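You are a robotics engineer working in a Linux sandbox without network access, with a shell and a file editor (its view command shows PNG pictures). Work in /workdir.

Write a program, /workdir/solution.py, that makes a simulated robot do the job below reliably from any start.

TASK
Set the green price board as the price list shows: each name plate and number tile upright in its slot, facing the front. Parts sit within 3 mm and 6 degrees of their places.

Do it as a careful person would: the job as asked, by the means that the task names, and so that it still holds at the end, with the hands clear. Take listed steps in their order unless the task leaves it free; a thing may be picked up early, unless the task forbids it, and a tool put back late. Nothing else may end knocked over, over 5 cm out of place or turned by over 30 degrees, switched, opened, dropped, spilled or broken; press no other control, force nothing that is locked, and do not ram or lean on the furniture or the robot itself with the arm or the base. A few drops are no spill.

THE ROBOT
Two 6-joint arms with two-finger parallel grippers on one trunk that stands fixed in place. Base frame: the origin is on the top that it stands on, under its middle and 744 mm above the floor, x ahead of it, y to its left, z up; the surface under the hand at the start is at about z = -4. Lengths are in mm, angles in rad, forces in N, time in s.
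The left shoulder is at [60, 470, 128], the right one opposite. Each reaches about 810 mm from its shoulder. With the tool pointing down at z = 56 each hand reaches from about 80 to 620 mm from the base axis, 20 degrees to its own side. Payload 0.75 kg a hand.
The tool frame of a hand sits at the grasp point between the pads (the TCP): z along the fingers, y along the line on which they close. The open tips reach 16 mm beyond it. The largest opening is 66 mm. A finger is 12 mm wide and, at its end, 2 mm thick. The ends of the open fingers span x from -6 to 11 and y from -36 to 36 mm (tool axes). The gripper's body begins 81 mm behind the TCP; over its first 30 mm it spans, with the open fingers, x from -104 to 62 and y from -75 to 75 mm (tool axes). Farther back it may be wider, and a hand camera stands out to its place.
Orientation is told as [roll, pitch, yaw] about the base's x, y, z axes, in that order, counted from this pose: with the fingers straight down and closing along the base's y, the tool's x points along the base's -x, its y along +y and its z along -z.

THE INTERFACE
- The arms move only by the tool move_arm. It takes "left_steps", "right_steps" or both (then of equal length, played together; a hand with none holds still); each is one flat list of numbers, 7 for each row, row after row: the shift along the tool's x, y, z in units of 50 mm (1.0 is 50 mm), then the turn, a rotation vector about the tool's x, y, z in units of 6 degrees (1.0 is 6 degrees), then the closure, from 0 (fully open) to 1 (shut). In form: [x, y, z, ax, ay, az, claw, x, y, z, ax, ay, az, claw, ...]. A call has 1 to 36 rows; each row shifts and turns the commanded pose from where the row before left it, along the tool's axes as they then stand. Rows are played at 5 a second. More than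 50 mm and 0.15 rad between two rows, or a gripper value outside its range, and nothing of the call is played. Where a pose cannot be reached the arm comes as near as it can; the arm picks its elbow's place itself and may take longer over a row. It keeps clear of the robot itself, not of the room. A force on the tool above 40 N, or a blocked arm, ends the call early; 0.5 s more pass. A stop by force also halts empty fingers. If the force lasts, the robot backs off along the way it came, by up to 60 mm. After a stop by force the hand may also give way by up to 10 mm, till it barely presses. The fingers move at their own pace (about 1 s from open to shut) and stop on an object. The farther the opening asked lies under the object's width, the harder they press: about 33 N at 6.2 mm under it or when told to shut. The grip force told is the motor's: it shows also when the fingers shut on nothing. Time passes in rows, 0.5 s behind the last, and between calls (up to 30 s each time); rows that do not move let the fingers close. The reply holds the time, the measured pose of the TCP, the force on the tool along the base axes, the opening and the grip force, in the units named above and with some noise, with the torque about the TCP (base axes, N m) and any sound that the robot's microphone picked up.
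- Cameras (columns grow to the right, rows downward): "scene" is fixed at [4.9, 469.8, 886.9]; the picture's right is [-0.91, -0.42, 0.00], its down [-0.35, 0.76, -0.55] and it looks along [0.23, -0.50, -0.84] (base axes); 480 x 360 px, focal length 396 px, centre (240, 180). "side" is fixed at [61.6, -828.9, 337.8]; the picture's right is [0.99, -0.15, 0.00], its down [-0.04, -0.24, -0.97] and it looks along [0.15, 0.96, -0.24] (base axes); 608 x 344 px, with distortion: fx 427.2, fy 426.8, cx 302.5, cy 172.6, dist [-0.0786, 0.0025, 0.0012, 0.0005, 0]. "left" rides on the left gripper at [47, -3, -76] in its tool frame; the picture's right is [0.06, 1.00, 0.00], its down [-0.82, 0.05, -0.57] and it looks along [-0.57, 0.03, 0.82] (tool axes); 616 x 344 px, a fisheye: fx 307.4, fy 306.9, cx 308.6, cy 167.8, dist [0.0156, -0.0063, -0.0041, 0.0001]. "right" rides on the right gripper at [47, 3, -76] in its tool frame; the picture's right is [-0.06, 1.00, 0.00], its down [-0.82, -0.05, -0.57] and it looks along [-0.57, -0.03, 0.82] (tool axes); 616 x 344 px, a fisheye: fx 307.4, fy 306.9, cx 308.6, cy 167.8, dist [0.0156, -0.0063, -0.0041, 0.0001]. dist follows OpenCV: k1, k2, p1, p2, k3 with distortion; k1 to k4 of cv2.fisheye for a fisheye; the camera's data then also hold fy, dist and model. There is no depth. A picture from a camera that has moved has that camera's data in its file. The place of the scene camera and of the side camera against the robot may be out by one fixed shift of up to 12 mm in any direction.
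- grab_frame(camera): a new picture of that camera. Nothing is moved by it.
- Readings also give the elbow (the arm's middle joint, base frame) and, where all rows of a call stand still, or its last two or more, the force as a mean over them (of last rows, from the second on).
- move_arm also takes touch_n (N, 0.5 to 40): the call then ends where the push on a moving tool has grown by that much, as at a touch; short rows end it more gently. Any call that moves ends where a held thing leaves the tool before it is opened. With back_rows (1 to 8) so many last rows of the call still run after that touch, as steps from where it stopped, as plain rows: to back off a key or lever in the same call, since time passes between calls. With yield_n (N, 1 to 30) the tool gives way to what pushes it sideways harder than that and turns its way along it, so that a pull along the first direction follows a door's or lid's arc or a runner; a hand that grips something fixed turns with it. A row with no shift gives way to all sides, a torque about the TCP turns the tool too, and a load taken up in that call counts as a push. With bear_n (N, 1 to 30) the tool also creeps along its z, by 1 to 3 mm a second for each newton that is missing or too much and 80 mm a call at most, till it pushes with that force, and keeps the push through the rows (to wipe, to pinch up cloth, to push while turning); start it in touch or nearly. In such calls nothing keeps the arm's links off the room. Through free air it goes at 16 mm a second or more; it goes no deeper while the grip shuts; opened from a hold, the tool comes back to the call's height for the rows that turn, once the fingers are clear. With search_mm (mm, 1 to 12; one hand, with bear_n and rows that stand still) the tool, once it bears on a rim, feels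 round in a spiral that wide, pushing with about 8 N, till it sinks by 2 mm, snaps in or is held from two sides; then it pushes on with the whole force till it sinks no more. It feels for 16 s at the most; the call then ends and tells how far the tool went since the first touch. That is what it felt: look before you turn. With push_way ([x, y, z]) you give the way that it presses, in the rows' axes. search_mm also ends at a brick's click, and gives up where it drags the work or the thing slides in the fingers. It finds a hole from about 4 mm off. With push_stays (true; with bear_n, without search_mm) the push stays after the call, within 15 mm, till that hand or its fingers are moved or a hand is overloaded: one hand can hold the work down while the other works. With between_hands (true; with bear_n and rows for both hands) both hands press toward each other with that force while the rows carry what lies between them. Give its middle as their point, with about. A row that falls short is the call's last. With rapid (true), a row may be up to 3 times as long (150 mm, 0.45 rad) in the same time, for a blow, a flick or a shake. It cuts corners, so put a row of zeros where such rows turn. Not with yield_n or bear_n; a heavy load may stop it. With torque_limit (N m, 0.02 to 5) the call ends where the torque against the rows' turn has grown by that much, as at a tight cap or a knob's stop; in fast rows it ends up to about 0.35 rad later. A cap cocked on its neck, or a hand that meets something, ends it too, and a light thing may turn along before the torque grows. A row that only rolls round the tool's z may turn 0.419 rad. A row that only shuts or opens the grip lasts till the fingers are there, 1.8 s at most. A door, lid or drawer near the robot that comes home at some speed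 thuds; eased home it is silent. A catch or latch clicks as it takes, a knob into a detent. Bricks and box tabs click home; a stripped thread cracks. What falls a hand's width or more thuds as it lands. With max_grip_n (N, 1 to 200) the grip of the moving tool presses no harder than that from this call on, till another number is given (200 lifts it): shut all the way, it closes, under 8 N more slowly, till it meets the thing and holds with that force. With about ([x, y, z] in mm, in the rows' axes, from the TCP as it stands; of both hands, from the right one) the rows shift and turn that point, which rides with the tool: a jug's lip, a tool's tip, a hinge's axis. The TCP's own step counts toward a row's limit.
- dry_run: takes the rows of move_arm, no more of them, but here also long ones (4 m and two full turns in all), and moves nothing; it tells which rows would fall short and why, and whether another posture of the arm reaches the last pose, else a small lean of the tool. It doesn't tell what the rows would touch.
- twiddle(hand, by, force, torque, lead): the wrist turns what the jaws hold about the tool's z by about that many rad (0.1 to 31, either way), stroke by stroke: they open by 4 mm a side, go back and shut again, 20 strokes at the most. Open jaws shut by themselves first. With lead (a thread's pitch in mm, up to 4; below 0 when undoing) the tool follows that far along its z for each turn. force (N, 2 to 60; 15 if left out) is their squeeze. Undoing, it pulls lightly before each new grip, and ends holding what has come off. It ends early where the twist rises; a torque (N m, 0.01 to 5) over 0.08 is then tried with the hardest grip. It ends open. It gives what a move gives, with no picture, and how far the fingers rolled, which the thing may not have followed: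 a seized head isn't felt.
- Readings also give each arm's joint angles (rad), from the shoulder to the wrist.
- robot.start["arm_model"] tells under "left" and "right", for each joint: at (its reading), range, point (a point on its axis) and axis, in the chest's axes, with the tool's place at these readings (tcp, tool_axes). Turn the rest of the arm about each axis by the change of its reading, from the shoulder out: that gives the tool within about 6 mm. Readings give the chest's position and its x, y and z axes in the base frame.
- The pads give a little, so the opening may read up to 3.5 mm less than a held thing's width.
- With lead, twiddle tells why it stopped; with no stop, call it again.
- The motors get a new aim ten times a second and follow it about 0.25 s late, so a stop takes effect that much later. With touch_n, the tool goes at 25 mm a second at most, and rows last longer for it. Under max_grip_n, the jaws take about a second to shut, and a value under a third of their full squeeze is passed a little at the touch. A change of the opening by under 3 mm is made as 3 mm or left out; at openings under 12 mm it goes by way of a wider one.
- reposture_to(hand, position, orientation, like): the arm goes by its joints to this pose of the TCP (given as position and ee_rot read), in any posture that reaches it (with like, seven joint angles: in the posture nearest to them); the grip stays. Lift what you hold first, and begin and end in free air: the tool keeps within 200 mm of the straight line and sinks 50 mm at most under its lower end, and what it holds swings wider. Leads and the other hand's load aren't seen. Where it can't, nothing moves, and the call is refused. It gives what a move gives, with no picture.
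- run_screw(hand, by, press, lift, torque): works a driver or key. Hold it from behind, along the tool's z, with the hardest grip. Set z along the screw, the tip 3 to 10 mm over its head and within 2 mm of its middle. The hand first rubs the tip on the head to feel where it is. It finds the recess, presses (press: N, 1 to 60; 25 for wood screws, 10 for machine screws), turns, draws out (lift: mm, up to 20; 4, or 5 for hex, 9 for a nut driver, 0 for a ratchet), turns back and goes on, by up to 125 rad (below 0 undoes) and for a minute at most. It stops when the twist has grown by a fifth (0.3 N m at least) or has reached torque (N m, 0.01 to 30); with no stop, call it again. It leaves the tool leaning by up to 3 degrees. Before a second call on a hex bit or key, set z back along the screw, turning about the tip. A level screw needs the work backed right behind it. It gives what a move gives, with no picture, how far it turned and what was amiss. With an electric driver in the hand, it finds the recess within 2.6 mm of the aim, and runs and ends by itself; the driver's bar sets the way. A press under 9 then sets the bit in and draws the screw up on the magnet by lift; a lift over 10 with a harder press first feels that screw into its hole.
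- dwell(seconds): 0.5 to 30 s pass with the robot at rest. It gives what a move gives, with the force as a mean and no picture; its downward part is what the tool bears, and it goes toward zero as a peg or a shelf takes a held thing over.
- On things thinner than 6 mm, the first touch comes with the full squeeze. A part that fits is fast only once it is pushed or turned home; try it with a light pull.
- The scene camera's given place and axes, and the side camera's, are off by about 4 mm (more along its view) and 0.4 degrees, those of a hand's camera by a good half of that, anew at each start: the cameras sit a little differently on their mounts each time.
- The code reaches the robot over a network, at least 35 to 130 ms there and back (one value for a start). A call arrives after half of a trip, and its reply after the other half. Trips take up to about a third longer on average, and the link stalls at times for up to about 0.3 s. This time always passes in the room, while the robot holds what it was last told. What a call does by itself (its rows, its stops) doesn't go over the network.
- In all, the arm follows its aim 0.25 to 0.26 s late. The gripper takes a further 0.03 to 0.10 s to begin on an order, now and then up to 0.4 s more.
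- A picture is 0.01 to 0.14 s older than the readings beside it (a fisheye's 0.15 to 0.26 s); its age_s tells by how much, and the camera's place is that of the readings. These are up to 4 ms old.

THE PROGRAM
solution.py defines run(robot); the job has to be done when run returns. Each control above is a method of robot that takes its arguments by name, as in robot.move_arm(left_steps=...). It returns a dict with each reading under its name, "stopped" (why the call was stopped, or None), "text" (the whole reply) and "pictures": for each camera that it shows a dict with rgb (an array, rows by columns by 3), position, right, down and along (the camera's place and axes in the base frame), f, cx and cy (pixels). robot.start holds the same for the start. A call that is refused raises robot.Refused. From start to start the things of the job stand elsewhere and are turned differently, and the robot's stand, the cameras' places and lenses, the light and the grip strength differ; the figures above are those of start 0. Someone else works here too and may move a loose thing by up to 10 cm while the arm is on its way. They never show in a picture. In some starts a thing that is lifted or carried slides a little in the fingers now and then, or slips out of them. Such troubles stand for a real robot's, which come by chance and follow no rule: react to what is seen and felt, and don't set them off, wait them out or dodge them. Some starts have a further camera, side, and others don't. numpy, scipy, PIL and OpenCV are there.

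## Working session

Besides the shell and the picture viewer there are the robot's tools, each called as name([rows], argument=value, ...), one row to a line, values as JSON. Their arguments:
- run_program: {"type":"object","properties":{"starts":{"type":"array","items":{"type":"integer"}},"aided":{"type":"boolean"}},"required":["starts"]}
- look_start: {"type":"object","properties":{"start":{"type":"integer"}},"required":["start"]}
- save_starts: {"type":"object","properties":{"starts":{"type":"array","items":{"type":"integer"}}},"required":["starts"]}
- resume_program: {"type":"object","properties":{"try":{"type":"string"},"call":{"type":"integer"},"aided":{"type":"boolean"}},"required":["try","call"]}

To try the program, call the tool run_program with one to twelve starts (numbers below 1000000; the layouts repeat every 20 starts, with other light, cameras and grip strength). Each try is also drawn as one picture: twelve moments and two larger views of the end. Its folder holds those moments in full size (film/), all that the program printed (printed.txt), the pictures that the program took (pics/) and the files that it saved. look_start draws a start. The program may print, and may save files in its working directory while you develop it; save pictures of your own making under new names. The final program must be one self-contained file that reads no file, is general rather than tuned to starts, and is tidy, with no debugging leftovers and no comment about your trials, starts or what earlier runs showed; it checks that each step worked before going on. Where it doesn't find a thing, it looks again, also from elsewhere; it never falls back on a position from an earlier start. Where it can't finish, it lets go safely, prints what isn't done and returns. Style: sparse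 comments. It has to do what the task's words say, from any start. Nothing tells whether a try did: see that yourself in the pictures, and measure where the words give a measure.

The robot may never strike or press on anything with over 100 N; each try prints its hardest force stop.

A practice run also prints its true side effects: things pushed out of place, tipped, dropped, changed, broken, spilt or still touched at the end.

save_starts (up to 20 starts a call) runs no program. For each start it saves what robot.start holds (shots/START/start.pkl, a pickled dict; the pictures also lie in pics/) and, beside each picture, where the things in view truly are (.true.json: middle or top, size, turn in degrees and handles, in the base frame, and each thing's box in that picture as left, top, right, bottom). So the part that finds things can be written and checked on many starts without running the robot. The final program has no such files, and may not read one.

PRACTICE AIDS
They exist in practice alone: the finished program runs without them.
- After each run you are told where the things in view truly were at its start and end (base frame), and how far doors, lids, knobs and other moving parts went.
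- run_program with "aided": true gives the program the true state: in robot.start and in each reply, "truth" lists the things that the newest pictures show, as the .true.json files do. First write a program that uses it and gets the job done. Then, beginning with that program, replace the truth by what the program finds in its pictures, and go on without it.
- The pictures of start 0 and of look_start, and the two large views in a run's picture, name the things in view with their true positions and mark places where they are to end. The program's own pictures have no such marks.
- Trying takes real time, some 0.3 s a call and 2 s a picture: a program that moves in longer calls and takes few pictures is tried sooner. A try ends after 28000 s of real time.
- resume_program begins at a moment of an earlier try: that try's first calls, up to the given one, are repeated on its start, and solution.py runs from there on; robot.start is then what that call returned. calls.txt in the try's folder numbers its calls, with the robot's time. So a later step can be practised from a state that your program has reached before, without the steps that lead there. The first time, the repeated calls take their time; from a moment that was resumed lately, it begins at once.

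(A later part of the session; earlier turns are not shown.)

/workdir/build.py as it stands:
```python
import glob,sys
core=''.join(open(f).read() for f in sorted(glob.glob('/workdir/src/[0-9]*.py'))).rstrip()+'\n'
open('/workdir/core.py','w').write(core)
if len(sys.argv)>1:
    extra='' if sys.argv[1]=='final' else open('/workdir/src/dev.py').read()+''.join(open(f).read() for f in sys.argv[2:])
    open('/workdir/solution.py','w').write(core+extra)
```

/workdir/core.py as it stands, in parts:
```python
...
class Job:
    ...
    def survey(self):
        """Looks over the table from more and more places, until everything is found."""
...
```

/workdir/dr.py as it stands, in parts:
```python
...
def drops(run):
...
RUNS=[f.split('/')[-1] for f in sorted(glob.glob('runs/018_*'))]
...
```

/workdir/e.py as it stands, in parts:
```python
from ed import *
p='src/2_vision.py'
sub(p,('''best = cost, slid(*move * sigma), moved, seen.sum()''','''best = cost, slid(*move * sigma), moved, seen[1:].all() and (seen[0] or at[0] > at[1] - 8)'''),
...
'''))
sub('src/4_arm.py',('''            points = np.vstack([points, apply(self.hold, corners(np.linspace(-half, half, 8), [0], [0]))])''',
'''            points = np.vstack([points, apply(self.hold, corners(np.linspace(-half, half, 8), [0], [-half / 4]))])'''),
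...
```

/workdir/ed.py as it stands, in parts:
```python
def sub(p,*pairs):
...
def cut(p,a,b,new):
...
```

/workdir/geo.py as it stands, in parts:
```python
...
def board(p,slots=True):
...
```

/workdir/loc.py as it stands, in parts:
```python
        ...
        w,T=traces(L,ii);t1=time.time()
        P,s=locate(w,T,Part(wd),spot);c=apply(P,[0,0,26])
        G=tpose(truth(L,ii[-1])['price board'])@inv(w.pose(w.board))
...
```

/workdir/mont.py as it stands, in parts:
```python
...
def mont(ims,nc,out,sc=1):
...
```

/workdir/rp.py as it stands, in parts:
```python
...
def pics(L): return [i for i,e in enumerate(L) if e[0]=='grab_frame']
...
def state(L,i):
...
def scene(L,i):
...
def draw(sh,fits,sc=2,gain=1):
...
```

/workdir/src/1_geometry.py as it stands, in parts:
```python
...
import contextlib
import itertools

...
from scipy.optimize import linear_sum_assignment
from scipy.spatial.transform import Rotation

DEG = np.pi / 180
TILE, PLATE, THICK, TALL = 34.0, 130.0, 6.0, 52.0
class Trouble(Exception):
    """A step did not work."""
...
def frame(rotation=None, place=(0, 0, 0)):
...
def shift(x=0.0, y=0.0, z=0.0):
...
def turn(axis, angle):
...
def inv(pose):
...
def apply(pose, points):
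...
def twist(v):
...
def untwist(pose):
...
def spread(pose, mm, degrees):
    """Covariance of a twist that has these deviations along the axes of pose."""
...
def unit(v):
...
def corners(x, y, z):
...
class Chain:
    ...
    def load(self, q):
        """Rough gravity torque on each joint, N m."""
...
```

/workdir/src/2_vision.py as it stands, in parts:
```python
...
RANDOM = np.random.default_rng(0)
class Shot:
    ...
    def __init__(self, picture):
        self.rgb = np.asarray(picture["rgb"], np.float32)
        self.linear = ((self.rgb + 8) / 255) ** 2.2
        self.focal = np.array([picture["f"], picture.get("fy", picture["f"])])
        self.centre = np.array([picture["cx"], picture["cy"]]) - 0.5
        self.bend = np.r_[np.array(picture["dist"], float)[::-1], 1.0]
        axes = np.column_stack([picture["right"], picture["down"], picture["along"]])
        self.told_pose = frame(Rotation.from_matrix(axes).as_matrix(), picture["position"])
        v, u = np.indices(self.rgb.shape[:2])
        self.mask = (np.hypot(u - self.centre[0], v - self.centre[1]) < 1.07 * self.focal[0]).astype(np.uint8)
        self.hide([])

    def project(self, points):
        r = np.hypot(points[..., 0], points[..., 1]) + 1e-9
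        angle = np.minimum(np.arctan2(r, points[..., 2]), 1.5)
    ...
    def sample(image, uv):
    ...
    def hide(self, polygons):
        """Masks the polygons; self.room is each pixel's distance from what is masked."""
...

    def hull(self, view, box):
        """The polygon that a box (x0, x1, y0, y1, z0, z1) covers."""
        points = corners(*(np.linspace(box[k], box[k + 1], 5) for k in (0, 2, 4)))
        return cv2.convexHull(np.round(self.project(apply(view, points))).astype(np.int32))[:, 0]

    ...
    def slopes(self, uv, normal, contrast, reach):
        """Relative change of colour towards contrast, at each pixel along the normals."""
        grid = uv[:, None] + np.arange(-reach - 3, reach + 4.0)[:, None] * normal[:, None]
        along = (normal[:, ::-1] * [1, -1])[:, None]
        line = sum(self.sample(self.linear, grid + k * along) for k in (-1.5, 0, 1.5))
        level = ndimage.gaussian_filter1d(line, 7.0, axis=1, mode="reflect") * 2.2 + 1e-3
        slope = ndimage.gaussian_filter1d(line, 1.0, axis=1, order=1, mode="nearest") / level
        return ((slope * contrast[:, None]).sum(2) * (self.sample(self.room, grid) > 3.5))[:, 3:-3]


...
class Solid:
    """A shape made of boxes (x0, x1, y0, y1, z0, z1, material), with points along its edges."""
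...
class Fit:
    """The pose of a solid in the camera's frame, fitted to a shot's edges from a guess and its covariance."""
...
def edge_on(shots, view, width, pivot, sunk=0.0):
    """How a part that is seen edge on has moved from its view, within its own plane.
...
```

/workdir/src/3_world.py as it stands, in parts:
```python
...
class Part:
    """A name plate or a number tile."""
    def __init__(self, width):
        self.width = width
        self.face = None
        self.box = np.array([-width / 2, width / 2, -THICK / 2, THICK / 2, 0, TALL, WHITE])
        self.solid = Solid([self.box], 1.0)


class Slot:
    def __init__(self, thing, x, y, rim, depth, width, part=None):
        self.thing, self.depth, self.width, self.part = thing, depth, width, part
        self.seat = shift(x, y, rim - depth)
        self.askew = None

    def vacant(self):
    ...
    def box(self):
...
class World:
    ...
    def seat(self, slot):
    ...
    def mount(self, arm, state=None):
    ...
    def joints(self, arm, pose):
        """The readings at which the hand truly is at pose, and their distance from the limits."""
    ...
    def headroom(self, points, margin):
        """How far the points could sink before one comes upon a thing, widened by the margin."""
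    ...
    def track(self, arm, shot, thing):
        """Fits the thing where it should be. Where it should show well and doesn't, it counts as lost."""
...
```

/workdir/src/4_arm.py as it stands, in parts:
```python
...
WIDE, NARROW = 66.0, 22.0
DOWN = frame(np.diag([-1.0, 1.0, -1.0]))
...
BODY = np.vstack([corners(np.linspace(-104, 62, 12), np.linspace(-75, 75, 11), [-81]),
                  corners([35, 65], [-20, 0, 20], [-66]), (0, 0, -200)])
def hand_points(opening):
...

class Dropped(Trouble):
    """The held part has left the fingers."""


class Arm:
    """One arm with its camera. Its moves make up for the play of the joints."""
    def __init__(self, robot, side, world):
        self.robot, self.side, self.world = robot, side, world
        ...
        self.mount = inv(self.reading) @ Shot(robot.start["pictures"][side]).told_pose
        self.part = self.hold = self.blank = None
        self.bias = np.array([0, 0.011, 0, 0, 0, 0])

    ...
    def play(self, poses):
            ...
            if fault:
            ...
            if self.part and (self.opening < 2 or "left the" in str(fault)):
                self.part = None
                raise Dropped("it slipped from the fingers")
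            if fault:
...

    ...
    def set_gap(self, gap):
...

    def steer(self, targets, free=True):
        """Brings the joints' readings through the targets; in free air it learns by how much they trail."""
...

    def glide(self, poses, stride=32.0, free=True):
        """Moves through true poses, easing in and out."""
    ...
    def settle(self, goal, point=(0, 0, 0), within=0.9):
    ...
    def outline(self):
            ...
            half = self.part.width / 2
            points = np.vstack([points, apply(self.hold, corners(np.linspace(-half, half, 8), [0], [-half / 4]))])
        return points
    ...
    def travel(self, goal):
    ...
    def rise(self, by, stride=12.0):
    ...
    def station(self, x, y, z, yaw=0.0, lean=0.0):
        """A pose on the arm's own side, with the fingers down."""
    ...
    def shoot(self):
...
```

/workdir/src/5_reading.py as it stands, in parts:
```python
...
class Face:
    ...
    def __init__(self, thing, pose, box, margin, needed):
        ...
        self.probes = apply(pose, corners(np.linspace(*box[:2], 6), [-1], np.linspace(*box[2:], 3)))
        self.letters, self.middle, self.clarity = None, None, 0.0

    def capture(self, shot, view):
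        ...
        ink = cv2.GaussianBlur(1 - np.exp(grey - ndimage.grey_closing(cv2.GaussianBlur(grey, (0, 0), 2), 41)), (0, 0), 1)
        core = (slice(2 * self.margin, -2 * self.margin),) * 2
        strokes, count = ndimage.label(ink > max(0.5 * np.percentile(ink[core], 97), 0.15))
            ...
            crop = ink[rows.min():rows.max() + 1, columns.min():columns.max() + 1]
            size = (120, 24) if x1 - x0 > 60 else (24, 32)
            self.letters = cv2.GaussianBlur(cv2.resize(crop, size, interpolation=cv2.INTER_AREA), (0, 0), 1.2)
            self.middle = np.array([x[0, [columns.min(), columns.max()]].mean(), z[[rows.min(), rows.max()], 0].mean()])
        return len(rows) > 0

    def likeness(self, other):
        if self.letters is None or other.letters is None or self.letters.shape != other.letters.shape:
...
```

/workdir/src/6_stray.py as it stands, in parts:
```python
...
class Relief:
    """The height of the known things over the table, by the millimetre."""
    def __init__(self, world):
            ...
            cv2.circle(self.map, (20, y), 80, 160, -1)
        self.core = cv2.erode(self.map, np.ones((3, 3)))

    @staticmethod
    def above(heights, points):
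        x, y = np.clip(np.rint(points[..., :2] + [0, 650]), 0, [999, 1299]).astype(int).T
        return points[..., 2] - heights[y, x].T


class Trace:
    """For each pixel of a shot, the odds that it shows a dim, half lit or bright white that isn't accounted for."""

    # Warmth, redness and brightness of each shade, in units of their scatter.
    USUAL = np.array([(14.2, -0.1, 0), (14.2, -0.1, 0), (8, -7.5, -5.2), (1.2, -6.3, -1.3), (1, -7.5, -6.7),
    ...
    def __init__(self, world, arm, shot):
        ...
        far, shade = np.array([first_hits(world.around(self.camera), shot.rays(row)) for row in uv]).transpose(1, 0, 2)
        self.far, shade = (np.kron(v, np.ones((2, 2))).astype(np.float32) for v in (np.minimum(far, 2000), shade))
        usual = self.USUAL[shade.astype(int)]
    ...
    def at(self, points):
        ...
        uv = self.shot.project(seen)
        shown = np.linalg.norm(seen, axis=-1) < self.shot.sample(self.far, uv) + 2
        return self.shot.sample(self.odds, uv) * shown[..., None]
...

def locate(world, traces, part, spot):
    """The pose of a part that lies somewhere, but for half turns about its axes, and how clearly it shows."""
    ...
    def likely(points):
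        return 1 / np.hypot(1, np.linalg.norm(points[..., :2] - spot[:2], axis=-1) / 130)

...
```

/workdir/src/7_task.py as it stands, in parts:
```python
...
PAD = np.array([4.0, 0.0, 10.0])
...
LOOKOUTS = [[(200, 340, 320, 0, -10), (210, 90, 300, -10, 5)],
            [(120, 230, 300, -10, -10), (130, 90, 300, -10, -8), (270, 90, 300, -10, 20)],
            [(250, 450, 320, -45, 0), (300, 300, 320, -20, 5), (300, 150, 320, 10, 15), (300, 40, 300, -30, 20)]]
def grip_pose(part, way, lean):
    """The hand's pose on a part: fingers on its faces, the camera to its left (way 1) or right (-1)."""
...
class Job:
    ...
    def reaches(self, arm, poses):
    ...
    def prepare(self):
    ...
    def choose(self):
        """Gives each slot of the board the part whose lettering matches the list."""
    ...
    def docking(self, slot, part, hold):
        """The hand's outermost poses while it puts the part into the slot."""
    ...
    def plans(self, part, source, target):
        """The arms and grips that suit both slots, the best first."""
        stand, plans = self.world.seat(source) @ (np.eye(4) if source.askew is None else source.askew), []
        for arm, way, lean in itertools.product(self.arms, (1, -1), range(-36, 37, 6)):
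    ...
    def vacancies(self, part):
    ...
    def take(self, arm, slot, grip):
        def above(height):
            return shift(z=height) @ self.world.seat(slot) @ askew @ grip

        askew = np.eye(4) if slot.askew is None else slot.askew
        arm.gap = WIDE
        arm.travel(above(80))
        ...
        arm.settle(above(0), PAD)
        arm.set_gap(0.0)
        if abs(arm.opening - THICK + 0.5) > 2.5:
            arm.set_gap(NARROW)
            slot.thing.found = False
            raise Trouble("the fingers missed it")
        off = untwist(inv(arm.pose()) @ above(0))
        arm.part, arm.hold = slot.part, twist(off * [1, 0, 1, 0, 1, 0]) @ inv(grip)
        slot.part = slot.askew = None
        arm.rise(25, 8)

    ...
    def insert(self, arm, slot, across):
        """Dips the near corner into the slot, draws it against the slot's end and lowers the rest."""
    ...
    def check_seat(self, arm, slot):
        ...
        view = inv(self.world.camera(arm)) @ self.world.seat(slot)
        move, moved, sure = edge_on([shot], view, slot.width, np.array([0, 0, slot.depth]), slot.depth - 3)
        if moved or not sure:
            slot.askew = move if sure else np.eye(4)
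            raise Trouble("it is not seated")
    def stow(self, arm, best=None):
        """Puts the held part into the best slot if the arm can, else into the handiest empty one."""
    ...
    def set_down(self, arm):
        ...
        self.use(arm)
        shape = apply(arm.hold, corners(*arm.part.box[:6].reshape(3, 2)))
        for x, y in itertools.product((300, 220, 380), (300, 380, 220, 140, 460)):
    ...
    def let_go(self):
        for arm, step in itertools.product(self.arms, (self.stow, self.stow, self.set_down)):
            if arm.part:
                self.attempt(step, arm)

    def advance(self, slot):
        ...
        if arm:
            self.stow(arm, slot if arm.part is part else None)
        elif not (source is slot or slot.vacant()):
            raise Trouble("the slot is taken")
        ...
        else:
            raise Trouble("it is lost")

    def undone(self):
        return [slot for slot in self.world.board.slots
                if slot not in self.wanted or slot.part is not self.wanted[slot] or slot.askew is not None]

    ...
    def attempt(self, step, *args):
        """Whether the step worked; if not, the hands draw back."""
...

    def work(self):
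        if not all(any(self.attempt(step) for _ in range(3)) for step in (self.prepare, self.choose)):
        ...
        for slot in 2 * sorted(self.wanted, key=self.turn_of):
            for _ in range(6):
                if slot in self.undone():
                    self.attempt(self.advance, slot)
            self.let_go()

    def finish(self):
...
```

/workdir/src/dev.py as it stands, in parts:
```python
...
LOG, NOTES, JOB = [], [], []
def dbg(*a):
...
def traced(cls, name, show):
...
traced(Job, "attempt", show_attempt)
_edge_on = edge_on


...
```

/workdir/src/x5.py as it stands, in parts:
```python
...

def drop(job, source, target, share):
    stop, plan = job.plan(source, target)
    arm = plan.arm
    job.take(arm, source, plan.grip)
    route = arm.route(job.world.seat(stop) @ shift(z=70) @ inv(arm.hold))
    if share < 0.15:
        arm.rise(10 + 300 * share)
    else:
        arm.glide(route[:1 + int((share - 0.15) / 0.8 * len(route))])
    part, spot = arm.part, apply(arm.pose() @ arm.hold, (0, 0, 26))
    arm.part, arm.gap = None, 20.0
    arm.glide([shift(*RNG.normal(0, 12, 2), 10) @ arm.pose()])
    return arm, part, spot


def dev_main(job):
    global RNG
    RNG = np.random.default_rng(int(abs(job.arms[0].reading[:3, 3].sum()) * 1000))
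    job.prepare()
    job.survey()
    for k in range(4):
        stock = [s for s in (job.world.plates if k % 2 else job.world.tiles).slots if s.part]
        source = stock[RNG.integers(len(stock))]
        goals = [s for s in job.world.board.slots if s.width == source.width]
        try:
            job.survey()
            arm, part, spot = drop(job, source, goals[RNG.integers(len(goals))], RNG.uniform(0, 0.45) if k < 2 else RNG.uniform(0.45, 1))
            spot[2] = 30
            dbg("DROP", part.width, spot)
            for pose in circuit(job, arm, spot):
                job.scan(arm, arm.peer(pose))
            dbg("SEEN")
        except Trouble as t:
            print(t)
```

```bash
cd /workdir && mv src/7_task.py src/8_task.py && cat > src/7_rescue.py <<'EOF'
MIDDLE = shift(z=TALL / 2)
HALF_TURNS = [np.eye(4)] + [MIDDLE @ turn(axis, np.pi) @ inv(MIDDLE) for axis in "xyz"]


def hand_shell(opening):
    """Points all over the fingers and the gripper's body."""
    points = []
    for z in np.linspace(-78, 15, 32):
        low, high, back = (np.interp(z, [-50, -35, 15], v) for v in ([-34, -20, -3], [28, 20, 10], [30, 25, 2]))
        points.append(corners(np.linspace(low, high, 7), opening / 2 + np.linspace(0, back, 3), [z]))
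    fingers = np.vstack(points)
    return np.vstack([fingers, fingers * [1, -1, 1]] + [BODY - [0, 0, z] for z in (0, 20, 40)])


def any_grips(part):
    """Grips from all sides on a part's faces or edges, each with the width that it spans."""
    size = np.array([part.width, THICK, TALL])
    for axis, closing in enumerate((turn("z", np.pi / 2), np.eye(4), turn("x", np.pi / 2))):
        reach = np.maximum(size / 2 - 11, 0) * (np.arange(3) != axis)
        spots = corners(*(np.linspace(-r, r, 1 + 2 * int(np.ceil(r / 14))) for r in reach))
        for spot, angle, way in itertools.product(spots if size[axis] < WIDE else (), range(0, 360, 15), (0, np.pi)):
            grip = MIDDLE @ shift(*spot) @ closing @ turn("y", angle * DEG) @ turn("z", way) @ shift(*-PAD)
            if apply(inv(grip), part.corners)[:, 2].min() > -45:
                yield grip, size[axis]


def upright_grips(part):
    return [grip_pose(part, way, lean) for lean in sorted(range(-36, 37, 6), key=abs) for way in (1, -1)]


class Rescue:
    """Gets a part that is out of place back into a grip by which it can be put into a slot."""

    def __init__(self, job, part, slot):
        self.job, self.world, self.part, self.slot = job, job.world, part, slot
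        self.clues = np.zeros(4)

    def peer(self, arm, pose):
        self.job.use(arm)
        shot = arm.peer(pose)
        for thing in self.world.things:
            self.world.track(arm, shot, thing)
            thing.found = True
        return shot

    def circuit(self, spot):
        """An arm's views of the spot from all round."""
        rounds = []
        for arm in sorted(self.job.arms, key=lambda arm: -arm.outward * spot[1]):
            poses = []
            for yaw in range(0, 360, 15):
                hand = shift(*spot) @ turn("z", yaw * DEG) @ turn("y", 12 * DEG) @ DOWN @ shift(*-arm.mount[:3, 3])
                line = (hand @ shift(far, 0, -far) for far in range(155, 300, 15))
                pose = next((p for p in line if self.world.headroom(apply(p, hand_points(WIDE)), 25) > 70), None)
                if pose is not None and self.job.ease(arm, [pose]) > 0.1:
                    poses.append((self.world.joints(arm, pose)[0][5], arm, pose))
            rounds.append(sorted(poses, key=lambda entry: entry[0]))
        poses = max(rounds, key=len)
        return [poses[int(k)][1:] for k in np.linspace(0.1, 0.9, 4) * len(poses) if poses]

    def search(self):
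        """The part's pose, from pictures about the place where it was last, or else of the whole table."""
        spot, traces = self.part.spot.copy(), []
        spot[2] = self.world.level + 20 - 0.6 * self.world.headroom(spot[None] * [1, 1, 0], 20)
        table = [(arm, arm.station(*place)) for arm in self.job.arms for place in LOOKOUTS[0] + LOOKOUTS[2]]
        views, scatter = self.circuit(spot), 130
        for _ in range(4):
            traces += [Trace(self.world, arm, self.peer(arm, pose)) for arm, pose in views or table]
            pose, clarity = locate(self.world, traces, self.part, spot, scatter)
            middle = (pose @ MIDDLE)[:3, 3]
            if clarity > 0.6 and np.linalg.norm(middle - spot) < 45:
                self.clues = 0.1 * np.array([(pose @ half)[2, 2] for half in HALF_TURNS])
                return pose @ self.way_round([(trace.shot, inv(trace.camera) @ pose) for trace in traces])
            if clarity > 0.4:
                spot, views = middle, self.circuit(middle)
            elif scatter < 1000:
                views, scatter = table, 1000
            else:
                break
        self.part.spot = None
        raise Trouble("a fallen part is not to be found")

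    def way_round(self, views):
        """The half turn that makes the part's print fit the (shot, view) pairs best."""
        for shot, view in views:
            self.clues += [self.part.face.evidence(shot, view @ half @ shift(y=-THICK / 2)) for half in HALF_TURNS]
        best = self.clues.argmax()
        self.clues = self.clues[np.arange(4) ^ best]
        return HALF_TURNS[best]

    def use_of(self, arm, grip):
        """2 if the arm can put the part into its slot by this grip, 1 if only into another one."""
        slots = (slot for slot in [self.slot] + self.job.vacancies(self.part)
                 if self.job.ease(arm, self.job.docking(slot, self.part, inv(grip))) > 0.05)
        return {self.slot: 2, None: 0}.get(next(slots, None), 1)

    def picks(self, stand, relief):
        """Arms and grips that can lift the part, the best first."""
        known = self.clues[0] > self.clues[1:].max() + 0.3
        options = [(grip, THICK, True) for grip in upright_grips(self.part) if known]
        found = []
        for grip, span, upright in options + [(*option, False) for option in any_grips(self.part)]:
            pose = stand @ grip
            room = pose[2, 2] < -0.7 and relief.room([pose @ shift(z=-z) for z in (4, 20, 45)], span + 7)
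            for arm in self.job.arms if room else ():
                poses = [pose @ shift(z=-70), pose, shift(z=60) @ pose]
                ease = self.job.ease(arm, poses)
                use = self.use_of(arm, grip) if upright and ease > 0 else 0
                if ease > 0 and (use or not upright):
                    off_centre = np.linalg.norm(apply(inv(MIDDLE) @ grip, PAD)) * (span > THICK)
                    merit = room + 3 * min(ease, 0.3) - 4 * pose[2, 2] - 0.02 * off_centre + 1.5 * use
                    found.append((merit + (grip[2, 2] > -0.2), arm, grip, span, upright, poses))
        return [entry[1:] for entry in sorted(found, key=lambda entry: -entry[0])]

    def pick_up(self):
        """The arm that has picked the part up, if it had to be and could be."""
        stand, world = self.search(), self.world
        for slot in self.job.vacancies(self.part):
            off = untwist(inv(world.seat(slot) @ MIDDLE) @ stand @ MIDDLE)
            if np.linalg.norm(off[:3]) < 2.2 and np.linalg.norm(off[3:]) < 4 * DEG:
                slot.part = self.part
                return None
        relief = Relief(world)
        for arm, grip, span, upright, poses in self.picks(stand, relief)[:20]:
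            if self.job.reaches(arm, poses):
                near = min(world.things, key=lambda thing: np.linalg.norm((world.pose(thing) - stand)[:2, 3]))
                before = world.pose(near)
                self.peer(arm, poses[0])
                goal = world.pose(near) @ inv(before) @ poses[1]
                arm.gap = span + 5 + 2 * relief.room([poses[1] @ shift(z=-4)], span + 7)
                outside = goal @ shift(z=max(apply(inv(grip), self.part.corners)[:, 2].min() - 21, -35))
                arm.glide([outside], 15)
                arm.settle(outside, PAD)
                arm.glide([goal], 6, free=False)
                arm.seize(self.part, goal, grip, span, upright)
                arm.rise(60, 8)
                return arm
        return self.nudge(stand, relief)

    def nudge(self, stand, relief):
        """Pushes the part lengthwise with the shut fingers, to where it may be gripped."""
        size, found = np.array([self.part.width, THICK, TALL]), []
        body = apply(stand @ MIDDLE, corners(np.linspace(-0.45, 0.45, 9), [0], np.linspace(-0.4, 0.4, 7)) * size)
        for axis, way, aside, yaw in itertools.product((0, 2), (1, -1), (0, 0.2, -0.2, 0.35, -0.35), range(0, 360, 90)):
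            push = unit(way * stand[:3, axis] * [1, 1, 0])
            spot = apply(stand @ MIDDLE, (aside * np.eye(3)[2 - axis] - way / 2 * np.eye(3)[axis]) * size)
            hand = turn("z", np.arctan2(push[1], push[0]) + yaw * DEG) @ DOWN @ shift(*-PAD)
            path = [shift(*(spot + far * push)) @ hand for far in np.linspace(-16, 36, 9)]
            room = abs(stand[2, axis]) < 0.4 and relief.room([shift(z=4) @ pose for pose in path], 0)
            free = np.mean([relief.above(relief.core, body + far * push).min() > -1 for far in range(5, 45, 5)])
            for arm in self.job.arms if room else ():
                ease = self.job.ease(arm, path[::8])
                if ease > 0:
                    found.append((room + 6 * free + 3 * min(ease, 0.3) - 3 * abs(aside) + RANDOM.random(), arm, path))
        for _, arm, path in sorted(found, key=lambda entry: -entry[0])[:20]:
            if self.job.reaches(arm, path[::8]):
                self.peer(arm, shift(z=80) @ path[0])
                arm.set_gap(0.0)
                arm.glide(path[:1], 10, free=False)
                arm.glide(path, 5, free=False)
                self.part.spot = (stand @ MIDDLE + path[-1] - path[2])[:3, 3]
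                return arm.rise(70)
        raise Trouble("a fallen part cannot be gripped")

    def takeovers(self, giver, taker):
        """The taker's grips that keep clear of the giver: from the top if they are of use, else from below."""
        tree = cKDTree(apply(inv(giver.hold), hand_shell(giver.opening + 10)))
        grips, shell = upright_grips(self.part), hand_shell(NARROW)
        below = [shift(z=-8) @ HALF_TURNS[2] @ grip for grip in grips]
        options = [(self.use_of(taker, grip), grip, True) for grip in grips] + [(0.5, grip, False) for grip in below]
        for use, grip, upright in sorted(options, key=lambda option: -option[0]):
            if use and tree.query(apply(grip, shell))[0].min() > 6:
                yield grip, upright

    def meeting(self, giver, taker, grip):
        """Where the giver should hold the part for this grip, and from where the taker looks at it first."""
        hand, found = inv(giver.hold), []
        level = frame(Rotation.align_vectors([(0, -giver.outward, 0)], [(hand - grip)[:3, 2]])[0].as_matrix())
        sides = [side for side in (1, -1) if side * grip[:3, 1] @ hand[:3, 2] > -0.1]
        for x, spin, side in itertools.product((220, 320), range(0, 360, 15), sides):
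            stand = shift(x, 0, 310) @ turn("y", spin * DEG) @ level @ inv(MIDDLE)
            beside = stand @ frame(grip[:3, :3], MIDDLE[:3, 3]) @ shift(45, 115 * side, -20)
            ease = min(self.job.ease(giver, [stand @ hand, stand @ hand @ shift(z=-70)]),
                       self.job.ease(taker, [beside, stand @ grip, stand @ grip @ shift(z=-70)]))
            if ease > 0.05:
                found.append((min(ease, 0.5) - 0.2 * (stand @ (hand + grip))[2, 2], stand, beside))
        return max(found, key=lambda entry: entry[0])[1:] if found else None

    def sight(self, giver, taker, beside):
        """The pose of the part in the giver's fingers as the taker sees it, and the half turn that it is out by."""
        taker.gap = WIDE
        taker.travel(shift(y=110 * taker.outward) @ beside)
        taker.glide([beside])
        shot, camera = taker.shoot(), self.world.camera(taker)
        view = inv(camera) @ giver.pose() @ giver.hold
        fingers = apply(inv(giver.hold), hand_shell(giver.opening))
        before = (fingers[:, 1] * np.sign(inv(view)[1, 3]) > 2) & (np.linalg.norm(fingers - MIDDLE[:3, 3], axis=1) < 75)
        if giver.opening < 2 * THICK:
            shot.hide([cv2.convexHull(shot.project(apply(view, fingers[before])).astype(np.int32))[:, 0]])
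        shot.any_background = True
        fit = Fit(shot, self.part.solid, view, spread(view @ MIDDLE, 5, 3))
        if fit.quality > 0.6:
            view = fit.view
        return camera @ view, self.way_round([(shot, view)])

    def hand_over(self, giver):
        """Passes the part to the other arm, unless that sees it the wrong way round; returns who holds it."""
        taker = next(arm for arm in self.job.arms if arm is not giver)
        plans = ((self.meeting(giver, taker, grip), grip, upright) for grip, upright in self.takeovers(giver, taker))
        meeting, grip, upright = next((plan for plan in plans if plan[0]), (None, None, None))
        if not meeting:
            raise Trouble("the arms cannot pass it on")
        self.job.use(giver)
        giver.travel(meeting[0] @ inv(giver.hold))
        stand, half = self.sight(giver, taker, meeting[1])
        if half is not HALF_TURNS[0]:
            giver.hold = giver.hold @ half
            return giver
        goal = stand @ grip
        taker.gap = NARROW
        taker.glide([meeting[1] @ shift(z=-70), goal @ shift(z=-70)])
        try:
            taker.glide([goal], 12)
            taker.settle(goal, PAD)
            taker.seize(self.part, goal, grip, THICK, upright)
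            giver.part = None
            giver.set_gap(min(giver.opening + 14, WIDE))
        finally:
            free = giver if taker.part else taker
            free.glide([free.pose() @ shift(z=-70)], 15, free=False)
        return taker

    def run(self):
        arm = next((arm for arm in self.job.arms if arm.part is self.part), None) or self.pick_up()
        for _ in range(4):
            if arm and not arm.upright:
                arm = self.hand_over(arm)


EOF
cat > /tmp/e1.py <<'EOF'
import sys;sys.path.insert(0,'/workdir')
from ed import *
sub('src/1_geometry.py',('from scipy.spatial.transform','from scipy.spatial import cKDTree\nfrom scipy.spatial.transform'),('import itertools','import functools\nimport itertools'))
sub('src/7_rescue.py',('def hand_shell','@functools.lru_cache\ndef hand_shell'))
sub('src/2_vision.py',('''        self.hide([])

''','''        self.hide([])
        self.far, self.any_background = np.full_like(self.room, 2000), False

'''),('''    def hull(self''','''    def shows(self, points):
        uv = self.project(points)
        return (self.sample(self.room, uv) > 3) & (np.linalg.norm(points, axis=-1) < self.sample(self.far, uv) + 2)

    def hull(self'''),
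('''        return ((slope * contrast[:, None]).sum(2) * (self''','''        change = np.linalg.norm(slope, axis=2) if self.any_background else (slope * contrast[:, None]).sum(2)
        return (change * (self'''))
sub('src/3_world.py',('        self.face = None\n','        self.face = self.spot = None\n'),
('        self.solid = Solid([self.box], 1.0)','        self.solid, self.corners = Solid([self.box], 1.0), corners(*self.box[:6].reshape(3, 2))'),
('        self.askew = None\n',''))
sub('src/4_arm.py',('        self.part = self.hold = self.blank = None','        self.part = self.hold = self.upright = self.blank = None'),
('''class Dropped(Trouble):
    """The held part has left the fingers."""


''',''),
('''                self.part = None
                raise Dropped(''','''                self.part.spot, self.part = self.pose()[:3, 3], None
                raise Trouble('''),
('''    def steer(self''','''    def seize(self, part, goal, grip, span=THICK, upright=True):
        """Shuts the fingers on a part, with the hand about at the goal."""
        gap = self.gap
        self.set_gap(0.0)
        if not -4 < self.opening - span < 2:
            self.set_gap(gap)
            raise Trouble("the fingers missed it")
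        off = untwist(inv(self.pose()) @ goal)
        self.part, self.hold, self.upright = part, twist(off * [1, 0, 1, 0, 1, 0]) @ inv(grip), upright

    def steer(self'''),
('''            points = np.vstack([points, apply(self.hold, corners(np.linspace(-half, half, 8), [0], [-half / 4]))])''',
'''            points = np.vstack([points, apply(self.hold, corners(np.linspace(-half, half, 8), [0], [-half / 4, TALL]))])'''))
p='src/5_reading.py'
cut(p,'        self.letters, self.middle, self.clarity','        core = (','''        x0, x1, z0, z1 = box + margin * np.array([-1, 1, -1, 1])
        x, z = np.meshgrid(np.arange(x0, x1, 0.5), np.arange(z1, z0, -0.5))
        self.grid = np.dstack([x, 0 * x, z])
        self.ink, self.letters, self.clarity = None, None, 0.0

    def inked(self, shot, view):
        grey = np.log(shot.sample(shot.rgb, shot.project(apply(view, self.grid)))[..., 1] + 4)
        return cv2.GaussianBlur(1 - np.exp(grey - ndimage.grey_closing(cv2.GaussianBlur(grey, (0, 0), 2), 41)), (0, 0), 1)

    def capture(self, shot, view):
        """Keeps the print, and its lettering cut out and brought to a standard size."""
        ink = self.inked(shot, view @ self.pose)
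''')
cut(p,'            size = (120, 24)','        return len(rows)','''            size = (120, 24) if ink.shape[1] > 120 else (24, 32)
            self.letters = cv2.GaussianBlur(cv2.resize(crop, size, interpolation=cv2.INTER_AREA), (0, 0), 1.2)
            self.ink = ink * ndimage.binary_dilation(kept[strokes] & (strokes > 0), iterations=3)
''')
sub(p,('''    def likeness(self''','''    def evidence(self, shot, view):
        """From -1 if the shot shows a blank where the face would be, to 1 if it shows the print."""
        if unit(inv(view @ shift(z=TALL / 2))[:3, 3])[1] > -0.25:
            return 0.0
        shown = shot.shows(apply(view, self.grid))
        seen, kept, whole = (cv2.GaussianBlur(ink, (0, 0), 4)
                             for ink in (shown * self.inked(shot, view), shown * self.ink, self.ink))
        return (kept * (2 * np.minimum(seen, 1.2 * kept) - kept)).sum() / (whole ** 2).sum()

    def likeness(self'''))
p='src/6_stray.py'
sub(p,('self.far, shade = (np','shot.far, shade = (np'),('self.shot.sample(self.far, uv)','self.shot.sample(self.shot.far, uv)'),
('part, spot):','part, spot, scatter):'),('axis=-1) / 130)','axis=-1) / scatter)'),
('''        self.core = cv2.erode(self.map, np.ones((3, 3)))
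''','''        self.core = cv2.erode(self.map, np.ones((3, 3)))
        self.wider = [cv2.dilate(self.map, cv2.getStructuringElement(cv2.MORPH_ELLIPSE, (k, k))) for k in (1, 5, 9)]
'''),
('''heights[y, x].T
''','''heights[y, x].T

    def room(self, poses, opening):
        """From 0 if the hand would touch something at these poses, to 3 if it has some millimetres to spare."""
        points = np.vstack([apply(pose, hand_shell(opening)) for pose in poses])
        return sum(self.above(heights, points).min() > -1 for heights in self.wider)
'''))
sub('loc.py',('Part(wd),spot);','Part(wd),spot,130);'))
p='src/8_task.py'
sub(p,('self.world.seat(source) @ (np.eye(4) if source.askew is None else source.askew), []','self.world.seat(source), []'),
('@ askew @ grip','@ grip'),('        askew = np.eye(4) if slot.askew is None else slot.askew\n',''),
('''        arm.set_gap(0.0)
        if abs(arm.opening - THICK + 0.5) > 2.5:
            arm.set_gap(NARROW)
            slot.thing.found = False
            raise Trouble("the fingers missed it")
        off = untwist(inv(arm.pose()) @ above(0))
        arm.part, arm.hold = slot.part, twist(off * [1, 0, 1, 0, 1, 0]) @ inv(grip)
        slot.part = slot.askew = None
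''','''        arm.seize(slot.part, above(0), grip)
        slot.part = None
'''),
('        move, moved, sure = edge_on([shot]','        _, moved, sure = edge_on([shot]'),
('            slot.askew = move if sure else np.eye(4)','            slot.part.spot, slot.part = self.world.seat(slot)[:3, 3], None'),
('''        if arm:
            self.stow(arm, slot if arm.part is part else None)''','''        if arm and arm.part is not part:
            raise Trouble("a hand is full")
        if arm and arm.upright:
            self.stow(arm, slot)'''),
('''        else:
            raise Trouble("it is lost")''','''        elif arm or part.spot is not None:
            Rescue(self, part, slot).run()
        else:
            raise Trouble("a part is lost")'''),
('''        return [slot for slot in self.world.board.slots
                if slot not in self.wanted or slot.part is not self.wanted[slot] or slot.askew is not None]''',
'''        return [slot for slot in self.world.board.slots if not slot.part or slot.part is not self.wanted.get(slot)]'''),
('''            if arm.part:
                self.attempt(step, arm)''','''            if arm.part and (arm.upright or step == self.set_down):
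                self.attempt(step, arm)'''),
('corners(*arm.part.box[:6].reshape(3, 2))','arm.part.corners'),
('''            for _ in range(6):
                if slot in self.undone():
                    self.attempt(self.advance, slot)
            self.let_go()
''','''            self.fill(slot)
'''),
('''    def work(self):''','''    def fill(self, slot):
        patience = 18
        while patience > 0 and slot in self.undone():
            patience -= 1 if self.attempt(self.advance, slot) else 3
        self.let_go()

    def work(self):'''))
sub('src/dev.py',('''_edge_on = edge_on
''','''_edge_on, _locate = edge_on, locate


def true_near(c, w):
    tr = [t for t in LOG[-1][2].get("truth") or [] if t["name"].endswith(" tile" if w < 50 else "name plate")]
    t = min(tr, key=lambda t: np.linalg.norm(t["centre"] - c), default=None)
    return t and f"true {t['name'][:12]} {t['centre'] - c} tilt {t['tilt']} yaw {t['yaw']}"


def show_pose(p, w):
    return f"{(p @ MIDDLE)[:3, 3]} tilt {np.arccos(p[2, 2]) / DEG:.0f} yaw {np.arctan2(p[1, 0], p[0, 0]) / DEG:.0f} up{p[2, :3]} {true_near((p @ MIDDLE)[:3, 3], w)}"


def locate(*a):
    out = _locate(*a)
    dbg("R locate", f"{out[1]:.1f}", show_pose(out[0], a[2].width))
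    return out


traced(Rescue, "way_round", lambda r, o, v: f"R {r.clues} {o is HALF_TURNS[0]}")
traced(Rescue, "picks", lambda r, o, *a: f"R {len(o)} " + (f"{o[0][0].side} span {o[0][2]} upright {o[0][3]} pad {apply(o[0][1], PAD)} z {o[0][1][:3, 2]} room {a[1].room([o[0][4][1] @ shift(z=-4)], o[0][2] + 7)}" if o else ""))
traced(Rescue, "nudge", lambda r, o, *a: "R")
traced(Rescue, "sight", lambda r, o, g, t, b: f"R off {untwist(inv(g.pose() @ g.hold @ MIDDLE) @ o[0] @ MIDDLE) / [1, 1, 1, DEG, DEG, DEG]} " + show_pose(o[0], r.part.width))
traced(Arm, "seize", lambda a, o, *r: f"R {a.side} o{a.opening} {a.upright} pad {apply(inv(a.hold), PAD)} F{np.array(LOG[-1][2][a.side + '_contact_force'])}")
'''))
open('src/x5.py','w').write('''

def drop(job, source, target, share):
    stop, plan = job.plan(source, target)
    arm = plan.arm
    job.take(arm, source, plan.grip)
    route = arm.route(job.world.seat(stop) @ shift(z=70) @ inv(arm.hold))
    if share < 0.15:
        arm.rise(10 + 300 * share)
    else:
        arm.glide(route[:1 + int((share - 0.15) / 0.8 * len(route))])
    arm.part.spot, arm.part, arm.gap = arm.pose()[:3, 3], None, 20.0
    arm.glide([shift(*RNG.normal(0, 15, 2), 10) @ arm.pose() @ turn("x", RNG.normal(0, 0.1))])
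    dbg("R DROP", share)


def dev_main(job):
    global RNG
    RNG = np.random.default_rng(int(abs(job.arms[0].reading[:3, 3].sum()) * 1000))
    job.prepare()
    job.choose()
    order = sorted(job.wanted, key=job.turn_of)
    for k in sorted(RNG.choice(9, 3, replace=False)) + sorted(9 + RNG.choice(3, 2, replace=False)):
        slot = order[k]
        source = next(s for s in job.slots if s.part is job.wanted[slot])
        job.attempt(job.survey)
        job.attempt(drop, job, source, slot, RNG.uniform(0, 1))
        job.fill(slot)
        dbg("R END", slot not in job.undone(), show_pose(job.world.seat(slot), slot.width))
        if slot in job.undone():
            print("FAILED", len(LOG))
            break
''')
EOF
python3 /tmp/e1.py; python3 build.py dev src/x5.py; cat > pk.py <<'EOF'
from loc import *
import os
D=[d for run in RUNS for d in drops(run)]
C=pickle.load(open('strays.pkl','rb')) if os.path.exists('strays.pkl') else {}
for k,(run,L,ii,wd,spot,t) in enumerate(D):
    if k not in C:
        w,T=traces(L,ii);C[k]=locate(w,T,Part(wd),spot,130)[0];pickle.dump(C,open('strays.pkl','wb'))
    P=C[k];P=max((P@h for h in HALF_TURNS),key=lambda p:p[2,2]+.01*p[0,1])
    r=R();r.start=L[0][2];job=Job(r);w,arms=state(L,ii[-1]);job.world=w;job.arms=list(arms.values());job.slots=[s for th in w.things for s in th.slots+th.rests]
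    re=Rescue(job,Part(wd),w.board.slots[4 if wd>50 else 6]);re.clues[0]=1;t0=time.time()
    rel=Relief(w);pk=re.picks(P,rel);o=f'{k} {wd:.0f} up{P[2,:3].round(1)} n{len(pk)}'
    if pk:
        arm,grip,span,up,poses=pk[0];o+=f' {arm.side} span{span} {up} pad{apply(grip,PAD).round()} z{grip[:3,2].round(1)} room{rel.room([poses[1]@shift(z=-4)],span+7)}'
        for _ in range(3):
            if up: break
            arm.hold,arm.opening=inv(grip),span;tk=[a for a in job.arms if a is not arm][0]
            for grip,up in re.takeovers(arm,tk):
                m=re.meeting(arm,tk,grip)
                if m: break
            else: o+=' NO MEETING';break
            o+=f' > {tk.side} z{grip[:3,2].round(1)} down{(m[0]@grip)[2,2]:.1f}';arm,span=tk,6
    print(o,f'{time.time()-t0:.0f}s')
EOF
python3 pk.py
```

```text
0 34 up[0. 0. 1.] n106 right span6.0 True pad[ 0.  0. 32.] z[-0.2  0.  -1. ] room2 0s
1 130 up[-0. -1.  0.] n21 left span52.0 False pad[54.  0. 26.] z[ 0.  1. -0.] room3 > right z[-0.  0.  1.] down-0.7 > left z[ 0.  0. -1.] down0.0 1s
2 34 up[ 0. -0.  1.] n217 right span6.0 True pad[ 0.  0. 32.] z[ 0.  0. -1.] room3 1s
3 34 up[-0.   0.4  0.9] n11 right span6.0 False pad[-6.  0. 41.] z[ 0.  0. -1.] room2 > left z[-0.  0.  1.] down-0.0 > right z[ 0.  0. -1.] down0.0 1s
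4 130 up[0. 0. 1.] n331 left span6.0 True pad[-41.   0.  35.] z[ 0.  0. -1.] room3 1s
5 34 up[-0. -1.  0.] n3 right span52.0 False pad[ 0.  0. 26.] z[ 0.3  1.  -0. ] room3 NO MEETING 0s
6 130 up[0. 0. 1.] n290 left span6.0 True pad[41.  0. 35.] z[-0.1  0.  -1. ] room3 1s
7 34 up[0.  0.1 1. ] n105 right span6.0 True pad[ 0.  0. 32.] z[ 0.  0. -1.] room3 0s
8 130 up[ 0.3 -1.   0. ] n44 left span52.0 False pad[ 0.  0. 26.] z[-0.3  1.  -0. ] room3 > right z[-0.  0.  1.] down-0.7 > left z[ 0.  0. -1.] down0.0 1s
9 34 up[-1.   0.1  0. ] n0 0s
10 130 up[-0.3 -1.   0. ] n47 left span52.0 False pad[ 0.  0. 26.] z[ 0.3  1.  -0. ] room3 > right z[-0.3  0.  -1. ] down-0.7 0s
11 34 up[-0.1  0.4  0.9] n10 right span34.0 False pad[ 0.  0. 11.] z[-0.  -0.5 -0.9] room1 > left z[-0.  0.  1.] down-0.1 > right z[ 0.  0. -1.] down0.0 1s
12 130 up[-0.1 -0.2  1. ] n333 left span6.0 True pad[41.  0. 35.] z[ 0.1 -0.  -1. ] room3 1s
13 34 up[0.1 1.  0. ] n0 0s
14 130 up[-0.  0.  1.] n310 left span6.0 True pad[-41.   0.  35.] z[ 0.  0. -1.] room3 1s
15 34 up[-0.  -0.8  0.6] n9 right span34.0 False pad[ 0.  0. 34.] z[ 0.   1.  -0.3] room3 > left z[-0.  0.  1.] down-0.6 > right z[ 0.  0. -1.] down0.0 1s
16 130 up[-0.1 -0.   1. ] n161 left span6.0 True pad[-41.   0.  35.] z[ 0.1  0.  -1. ] room3 1s
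17 34 up[-0. -1.  0.] n7 right span34.0 False pad[ 0.  0. 26.] z[0. 1. 0.] room2 > left z[ 0.  0. -1.] down-0.7 0s
18 130 up[0. 1. 0.] n23 left span52.0 False pad[14.  0. 26.] z[-0.3 -1.   0. ] room3 > right z[-0.  0.  1.] down-0.7 > left z[ 0.  0. -1.] down0.0 1s
19 34 up[ 0. -1.  0.] n0 0s
20 130 up[-0.  0.  1.] n456 left span6.0 True pad[-41.   0.  35.] z[ 0.  0. -1.] room3 1s
21 34 up[0.4 0.1 0.9] n202 right span6.0 True pad[ 0.  0. 32.] z[-0.4  0.  -0.9] room3 0s
22 130 up[-0.  0.  1.] n357 left span6.0 True pad[-41.   0.  35.] z[ 0.  0. -1.] room3 1s
```

```bash
cd /workdir && ls runs/017_start100/film/ && python3 - <<'EOF'
from mont import *
import glob
fs=sorted(glob.glob('shots/*/pics/000_side.png'))[:3]+sorted(glob.glob('runs/018_start41/film/*.png'))[4:7]
mont(fs,3,'v/m.png',1)
EOF
```

```text
00_0s.png
01_27s.png
02_55s.png
03_88s.png
04_113s.png
05_147s.png
06_179s.png
07_228s.png
08_285s.png
09_355s.png
10_444s.png
11_521s.png
```

View /workdir/v/m.png

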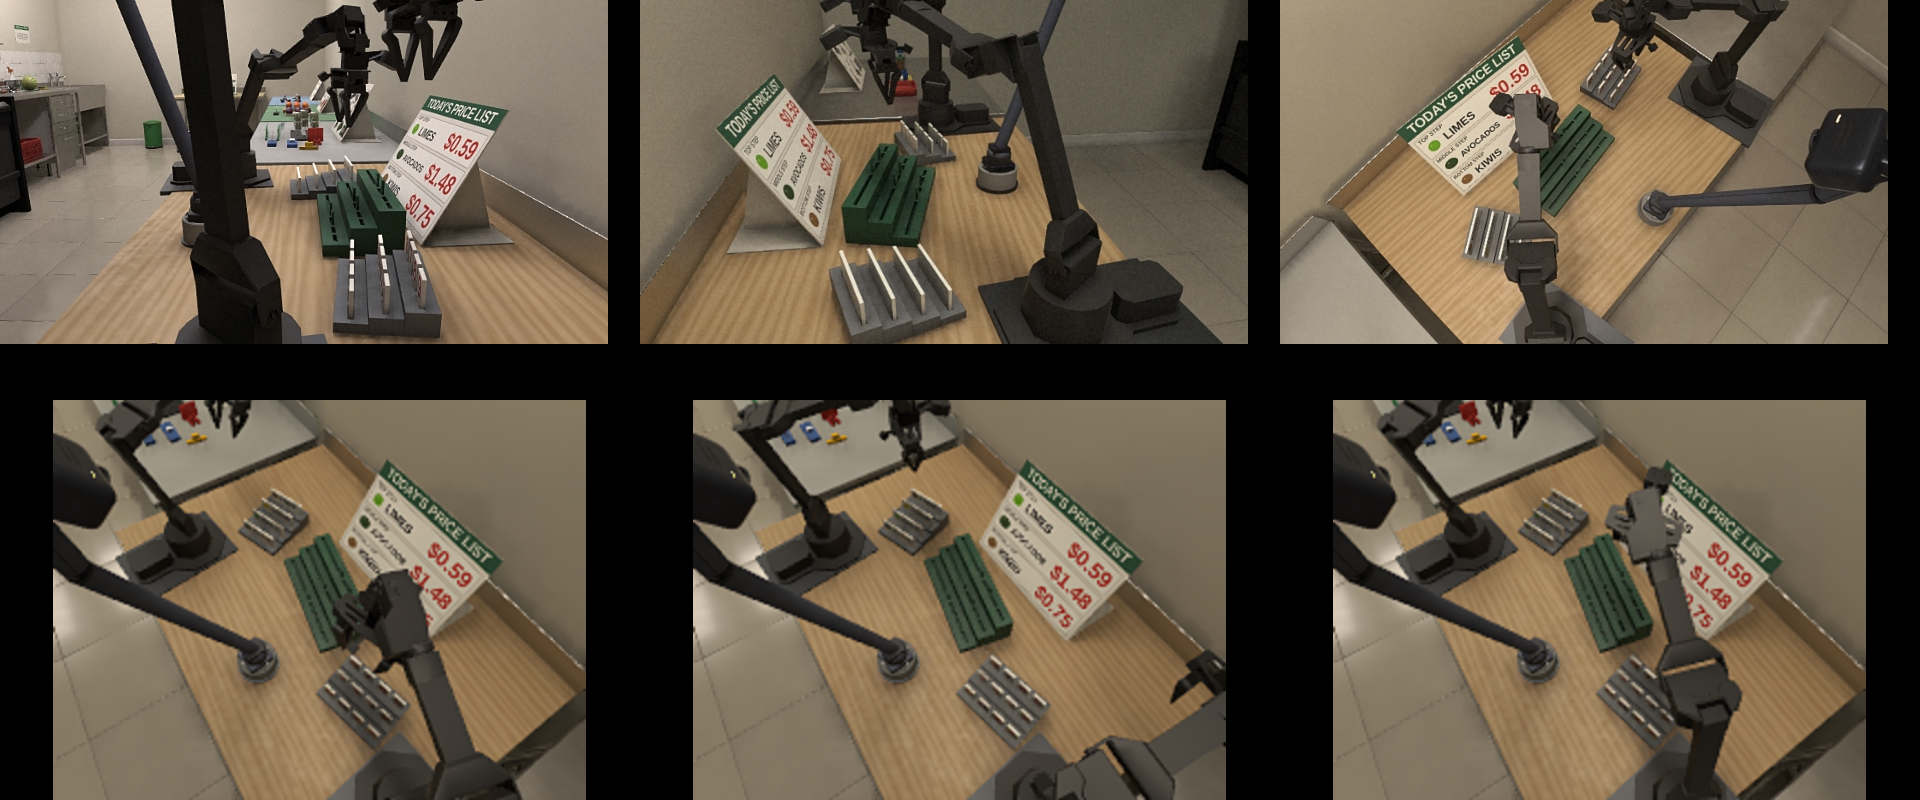

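```bash
cd /workdir && cat > src/x6.py <<'EOF'


def dev_main(job):
    job.prepare()
    job.survey()
    l, r = job.arms
    hand = shift(280, 40, 330) @ turn("x", -90 * DEG) @ DOWN
    l.travel(hand)
    for cam in (hand @ shift(-15, 0, 170) @ turn("x", np.pi), hand @ shift(-20, -220, -70) @ turn("x", -np.pi / 2), hand @ shift(-20, 220, -70) @ turn("x", np.pi / 2), hand @ shift(-20, 170, 70) @ turn("x", 2.3), hand @ shift(-20, -170, 70) @ turn("x", -2.3)):
        poses = [cam @ turn("z", k * np.pi / 2) @ turn("x", -8 * DEG) @ inv(r.mount) for k in range(4)]
        tree = cKDTree(apply(hand, hand_shell(66)))
        poses = [p for p in poses if job.ease(r, [p]) > 0 and p[2, 3] > 250 and tree.query(apply(p, hand_shell(66)))[0].min() > 25]
        if poses:
            p = max(poses, key=lambda p: p[1, 2])
            r.travel(shift(y=-120) @ p)
            r.glide([p])
            r.shoot()
            r.glide([shift(y=-120) @ p])
EOF
python3 build.py dev src/x6.py
```

```text
(no output)
```

run_program(starts=[0], aided=true)

```text
start 0: the program ran to its end; ended at 85 s after 33 calls; force stops 0; side effects: none; picture: runs/019_start0/film.png
truly, at the start (base frame, mm): price board middle [312.0, 19.0, 56.0], turned -99.0 degrees; kiwi name plate middle [369.0, 284.0, 59.0], turned -96.0 degrees; number zero tile middle [247.0, -206.0, 29.0], turned -106.0 degrees; number seven tile middle [323.0, -275.0, 49.0], turned -106.0 degrees; number five tile middle [266.0, -307.0, 39.0], turned -106.0 degrees; avocado name plate middle [232.0, 298.0, 29.0], turned -96.0 degrees; number one tile middle [222.0, -294.0, 29.0], turned -106.0 degrees; number four tile middle [279.0, -262.0, 39.0], turned -106.0 degrees; number eight tile middle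 [311.0, -319.0, 49.0], turned -106.0 degrees; lime name plate middle [278.0, 293.0, 39.0], turned -96.0 degrees; number zero tile middle [234.0, -250.0, 29.0], turned -106.0 degrees; number five tile middle [254.0, -351.0, 39.0], turned -106.0 degrees; number nine tile middle [298.0, -363.0, 49.0], turned -106.0 degrees; price list middle [525.0, 81.0, 129.0], turned -96.0 degrees; number six tile middle [335.0, -230.0, 49.0], turned -106.0 degrees; number three tile middle [291.0, -218.0, 39.0], turned -106.0 degrees
truly, at the end (base frame, mm): price board middle [312.0, 19.0, 56.0], turned -99.0 degrees; kiwi name plate middle [369.0, 284.0, 59.0], turned -96.0 degrees; number zero tile middle [247.0, -206.0, 29.0], turned -106.0 degrees; number seven tile middle [323.0, -275.0, 49.0], turned -106.0 degrees; number five tile middle [266.0, -307.0, 39.0], turned -106.0 degrees; avocado name plate middle [232.0, 298.0, 29.0], turned -96.0 degrees; number one tile middle [222.0, -294.0, 29.0], turned -106.0 degrees; number four tile middle [279.0, -262.0, 39.0], turned -106.0 degrees; number eight tile middle [311.0, -319.0, 49.0], turned -106.0 degrees; lime name plate middle [278.0, 293.0, 39.0], turned -96.0 degrees; number zero tile middle [234.0, -250.0, 29.0], turned -106.0 degrees; number five tile middle [254.0, -351.0, 39.0], turned -106.0 degrees; number nine tile middle [298.0, -363.0, 49.0], turned -106.0 degrees; price list middle [525.0, 81.0, 129.0], turned -96.0 degrees; lemon name plate middle [323.0, 288.0, 49.0], turned -96.0 degrees; number three tile middle [291.0, -218.0, 39.0], turned -106.0 degrees
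calls 34 cpu 10
```

```bash
cd /workdir && cat > /tmp/a.py <<'EOF'
import sys;sys.path.insert(0,'/workdir')
from rp import *
L=load('019_start0');ims=[]
B=eval(sys.argv[1])
for i in pics(L)[-3:]:
    w,a,sh=scene(L,i);l=state(L,i)[1]['left'];view=inv(w.camera(a))@l.pose()
    im=draw(sh,[],2,2.2)
    for box in B:
        c=corners(*np.reshape(box,(3,2)))
        for j in range(8):
            for b in(1,2,4):
                if not j&b: cv2.polylines(im,[np.round(sh.project(apply(view,np.linspace(c[j],c[j|b],12)))*2).astype(np.int32)],False,(255,0,255),1,cv2.LINE_AA)
    ims.append(im[:,266:966])
mont(ims,3,'v/m.png',.85)
EOF
python3 /tmp/a.py "[(-104,62,-75,75,-111,-81)]"
```

```text
(no output)
```

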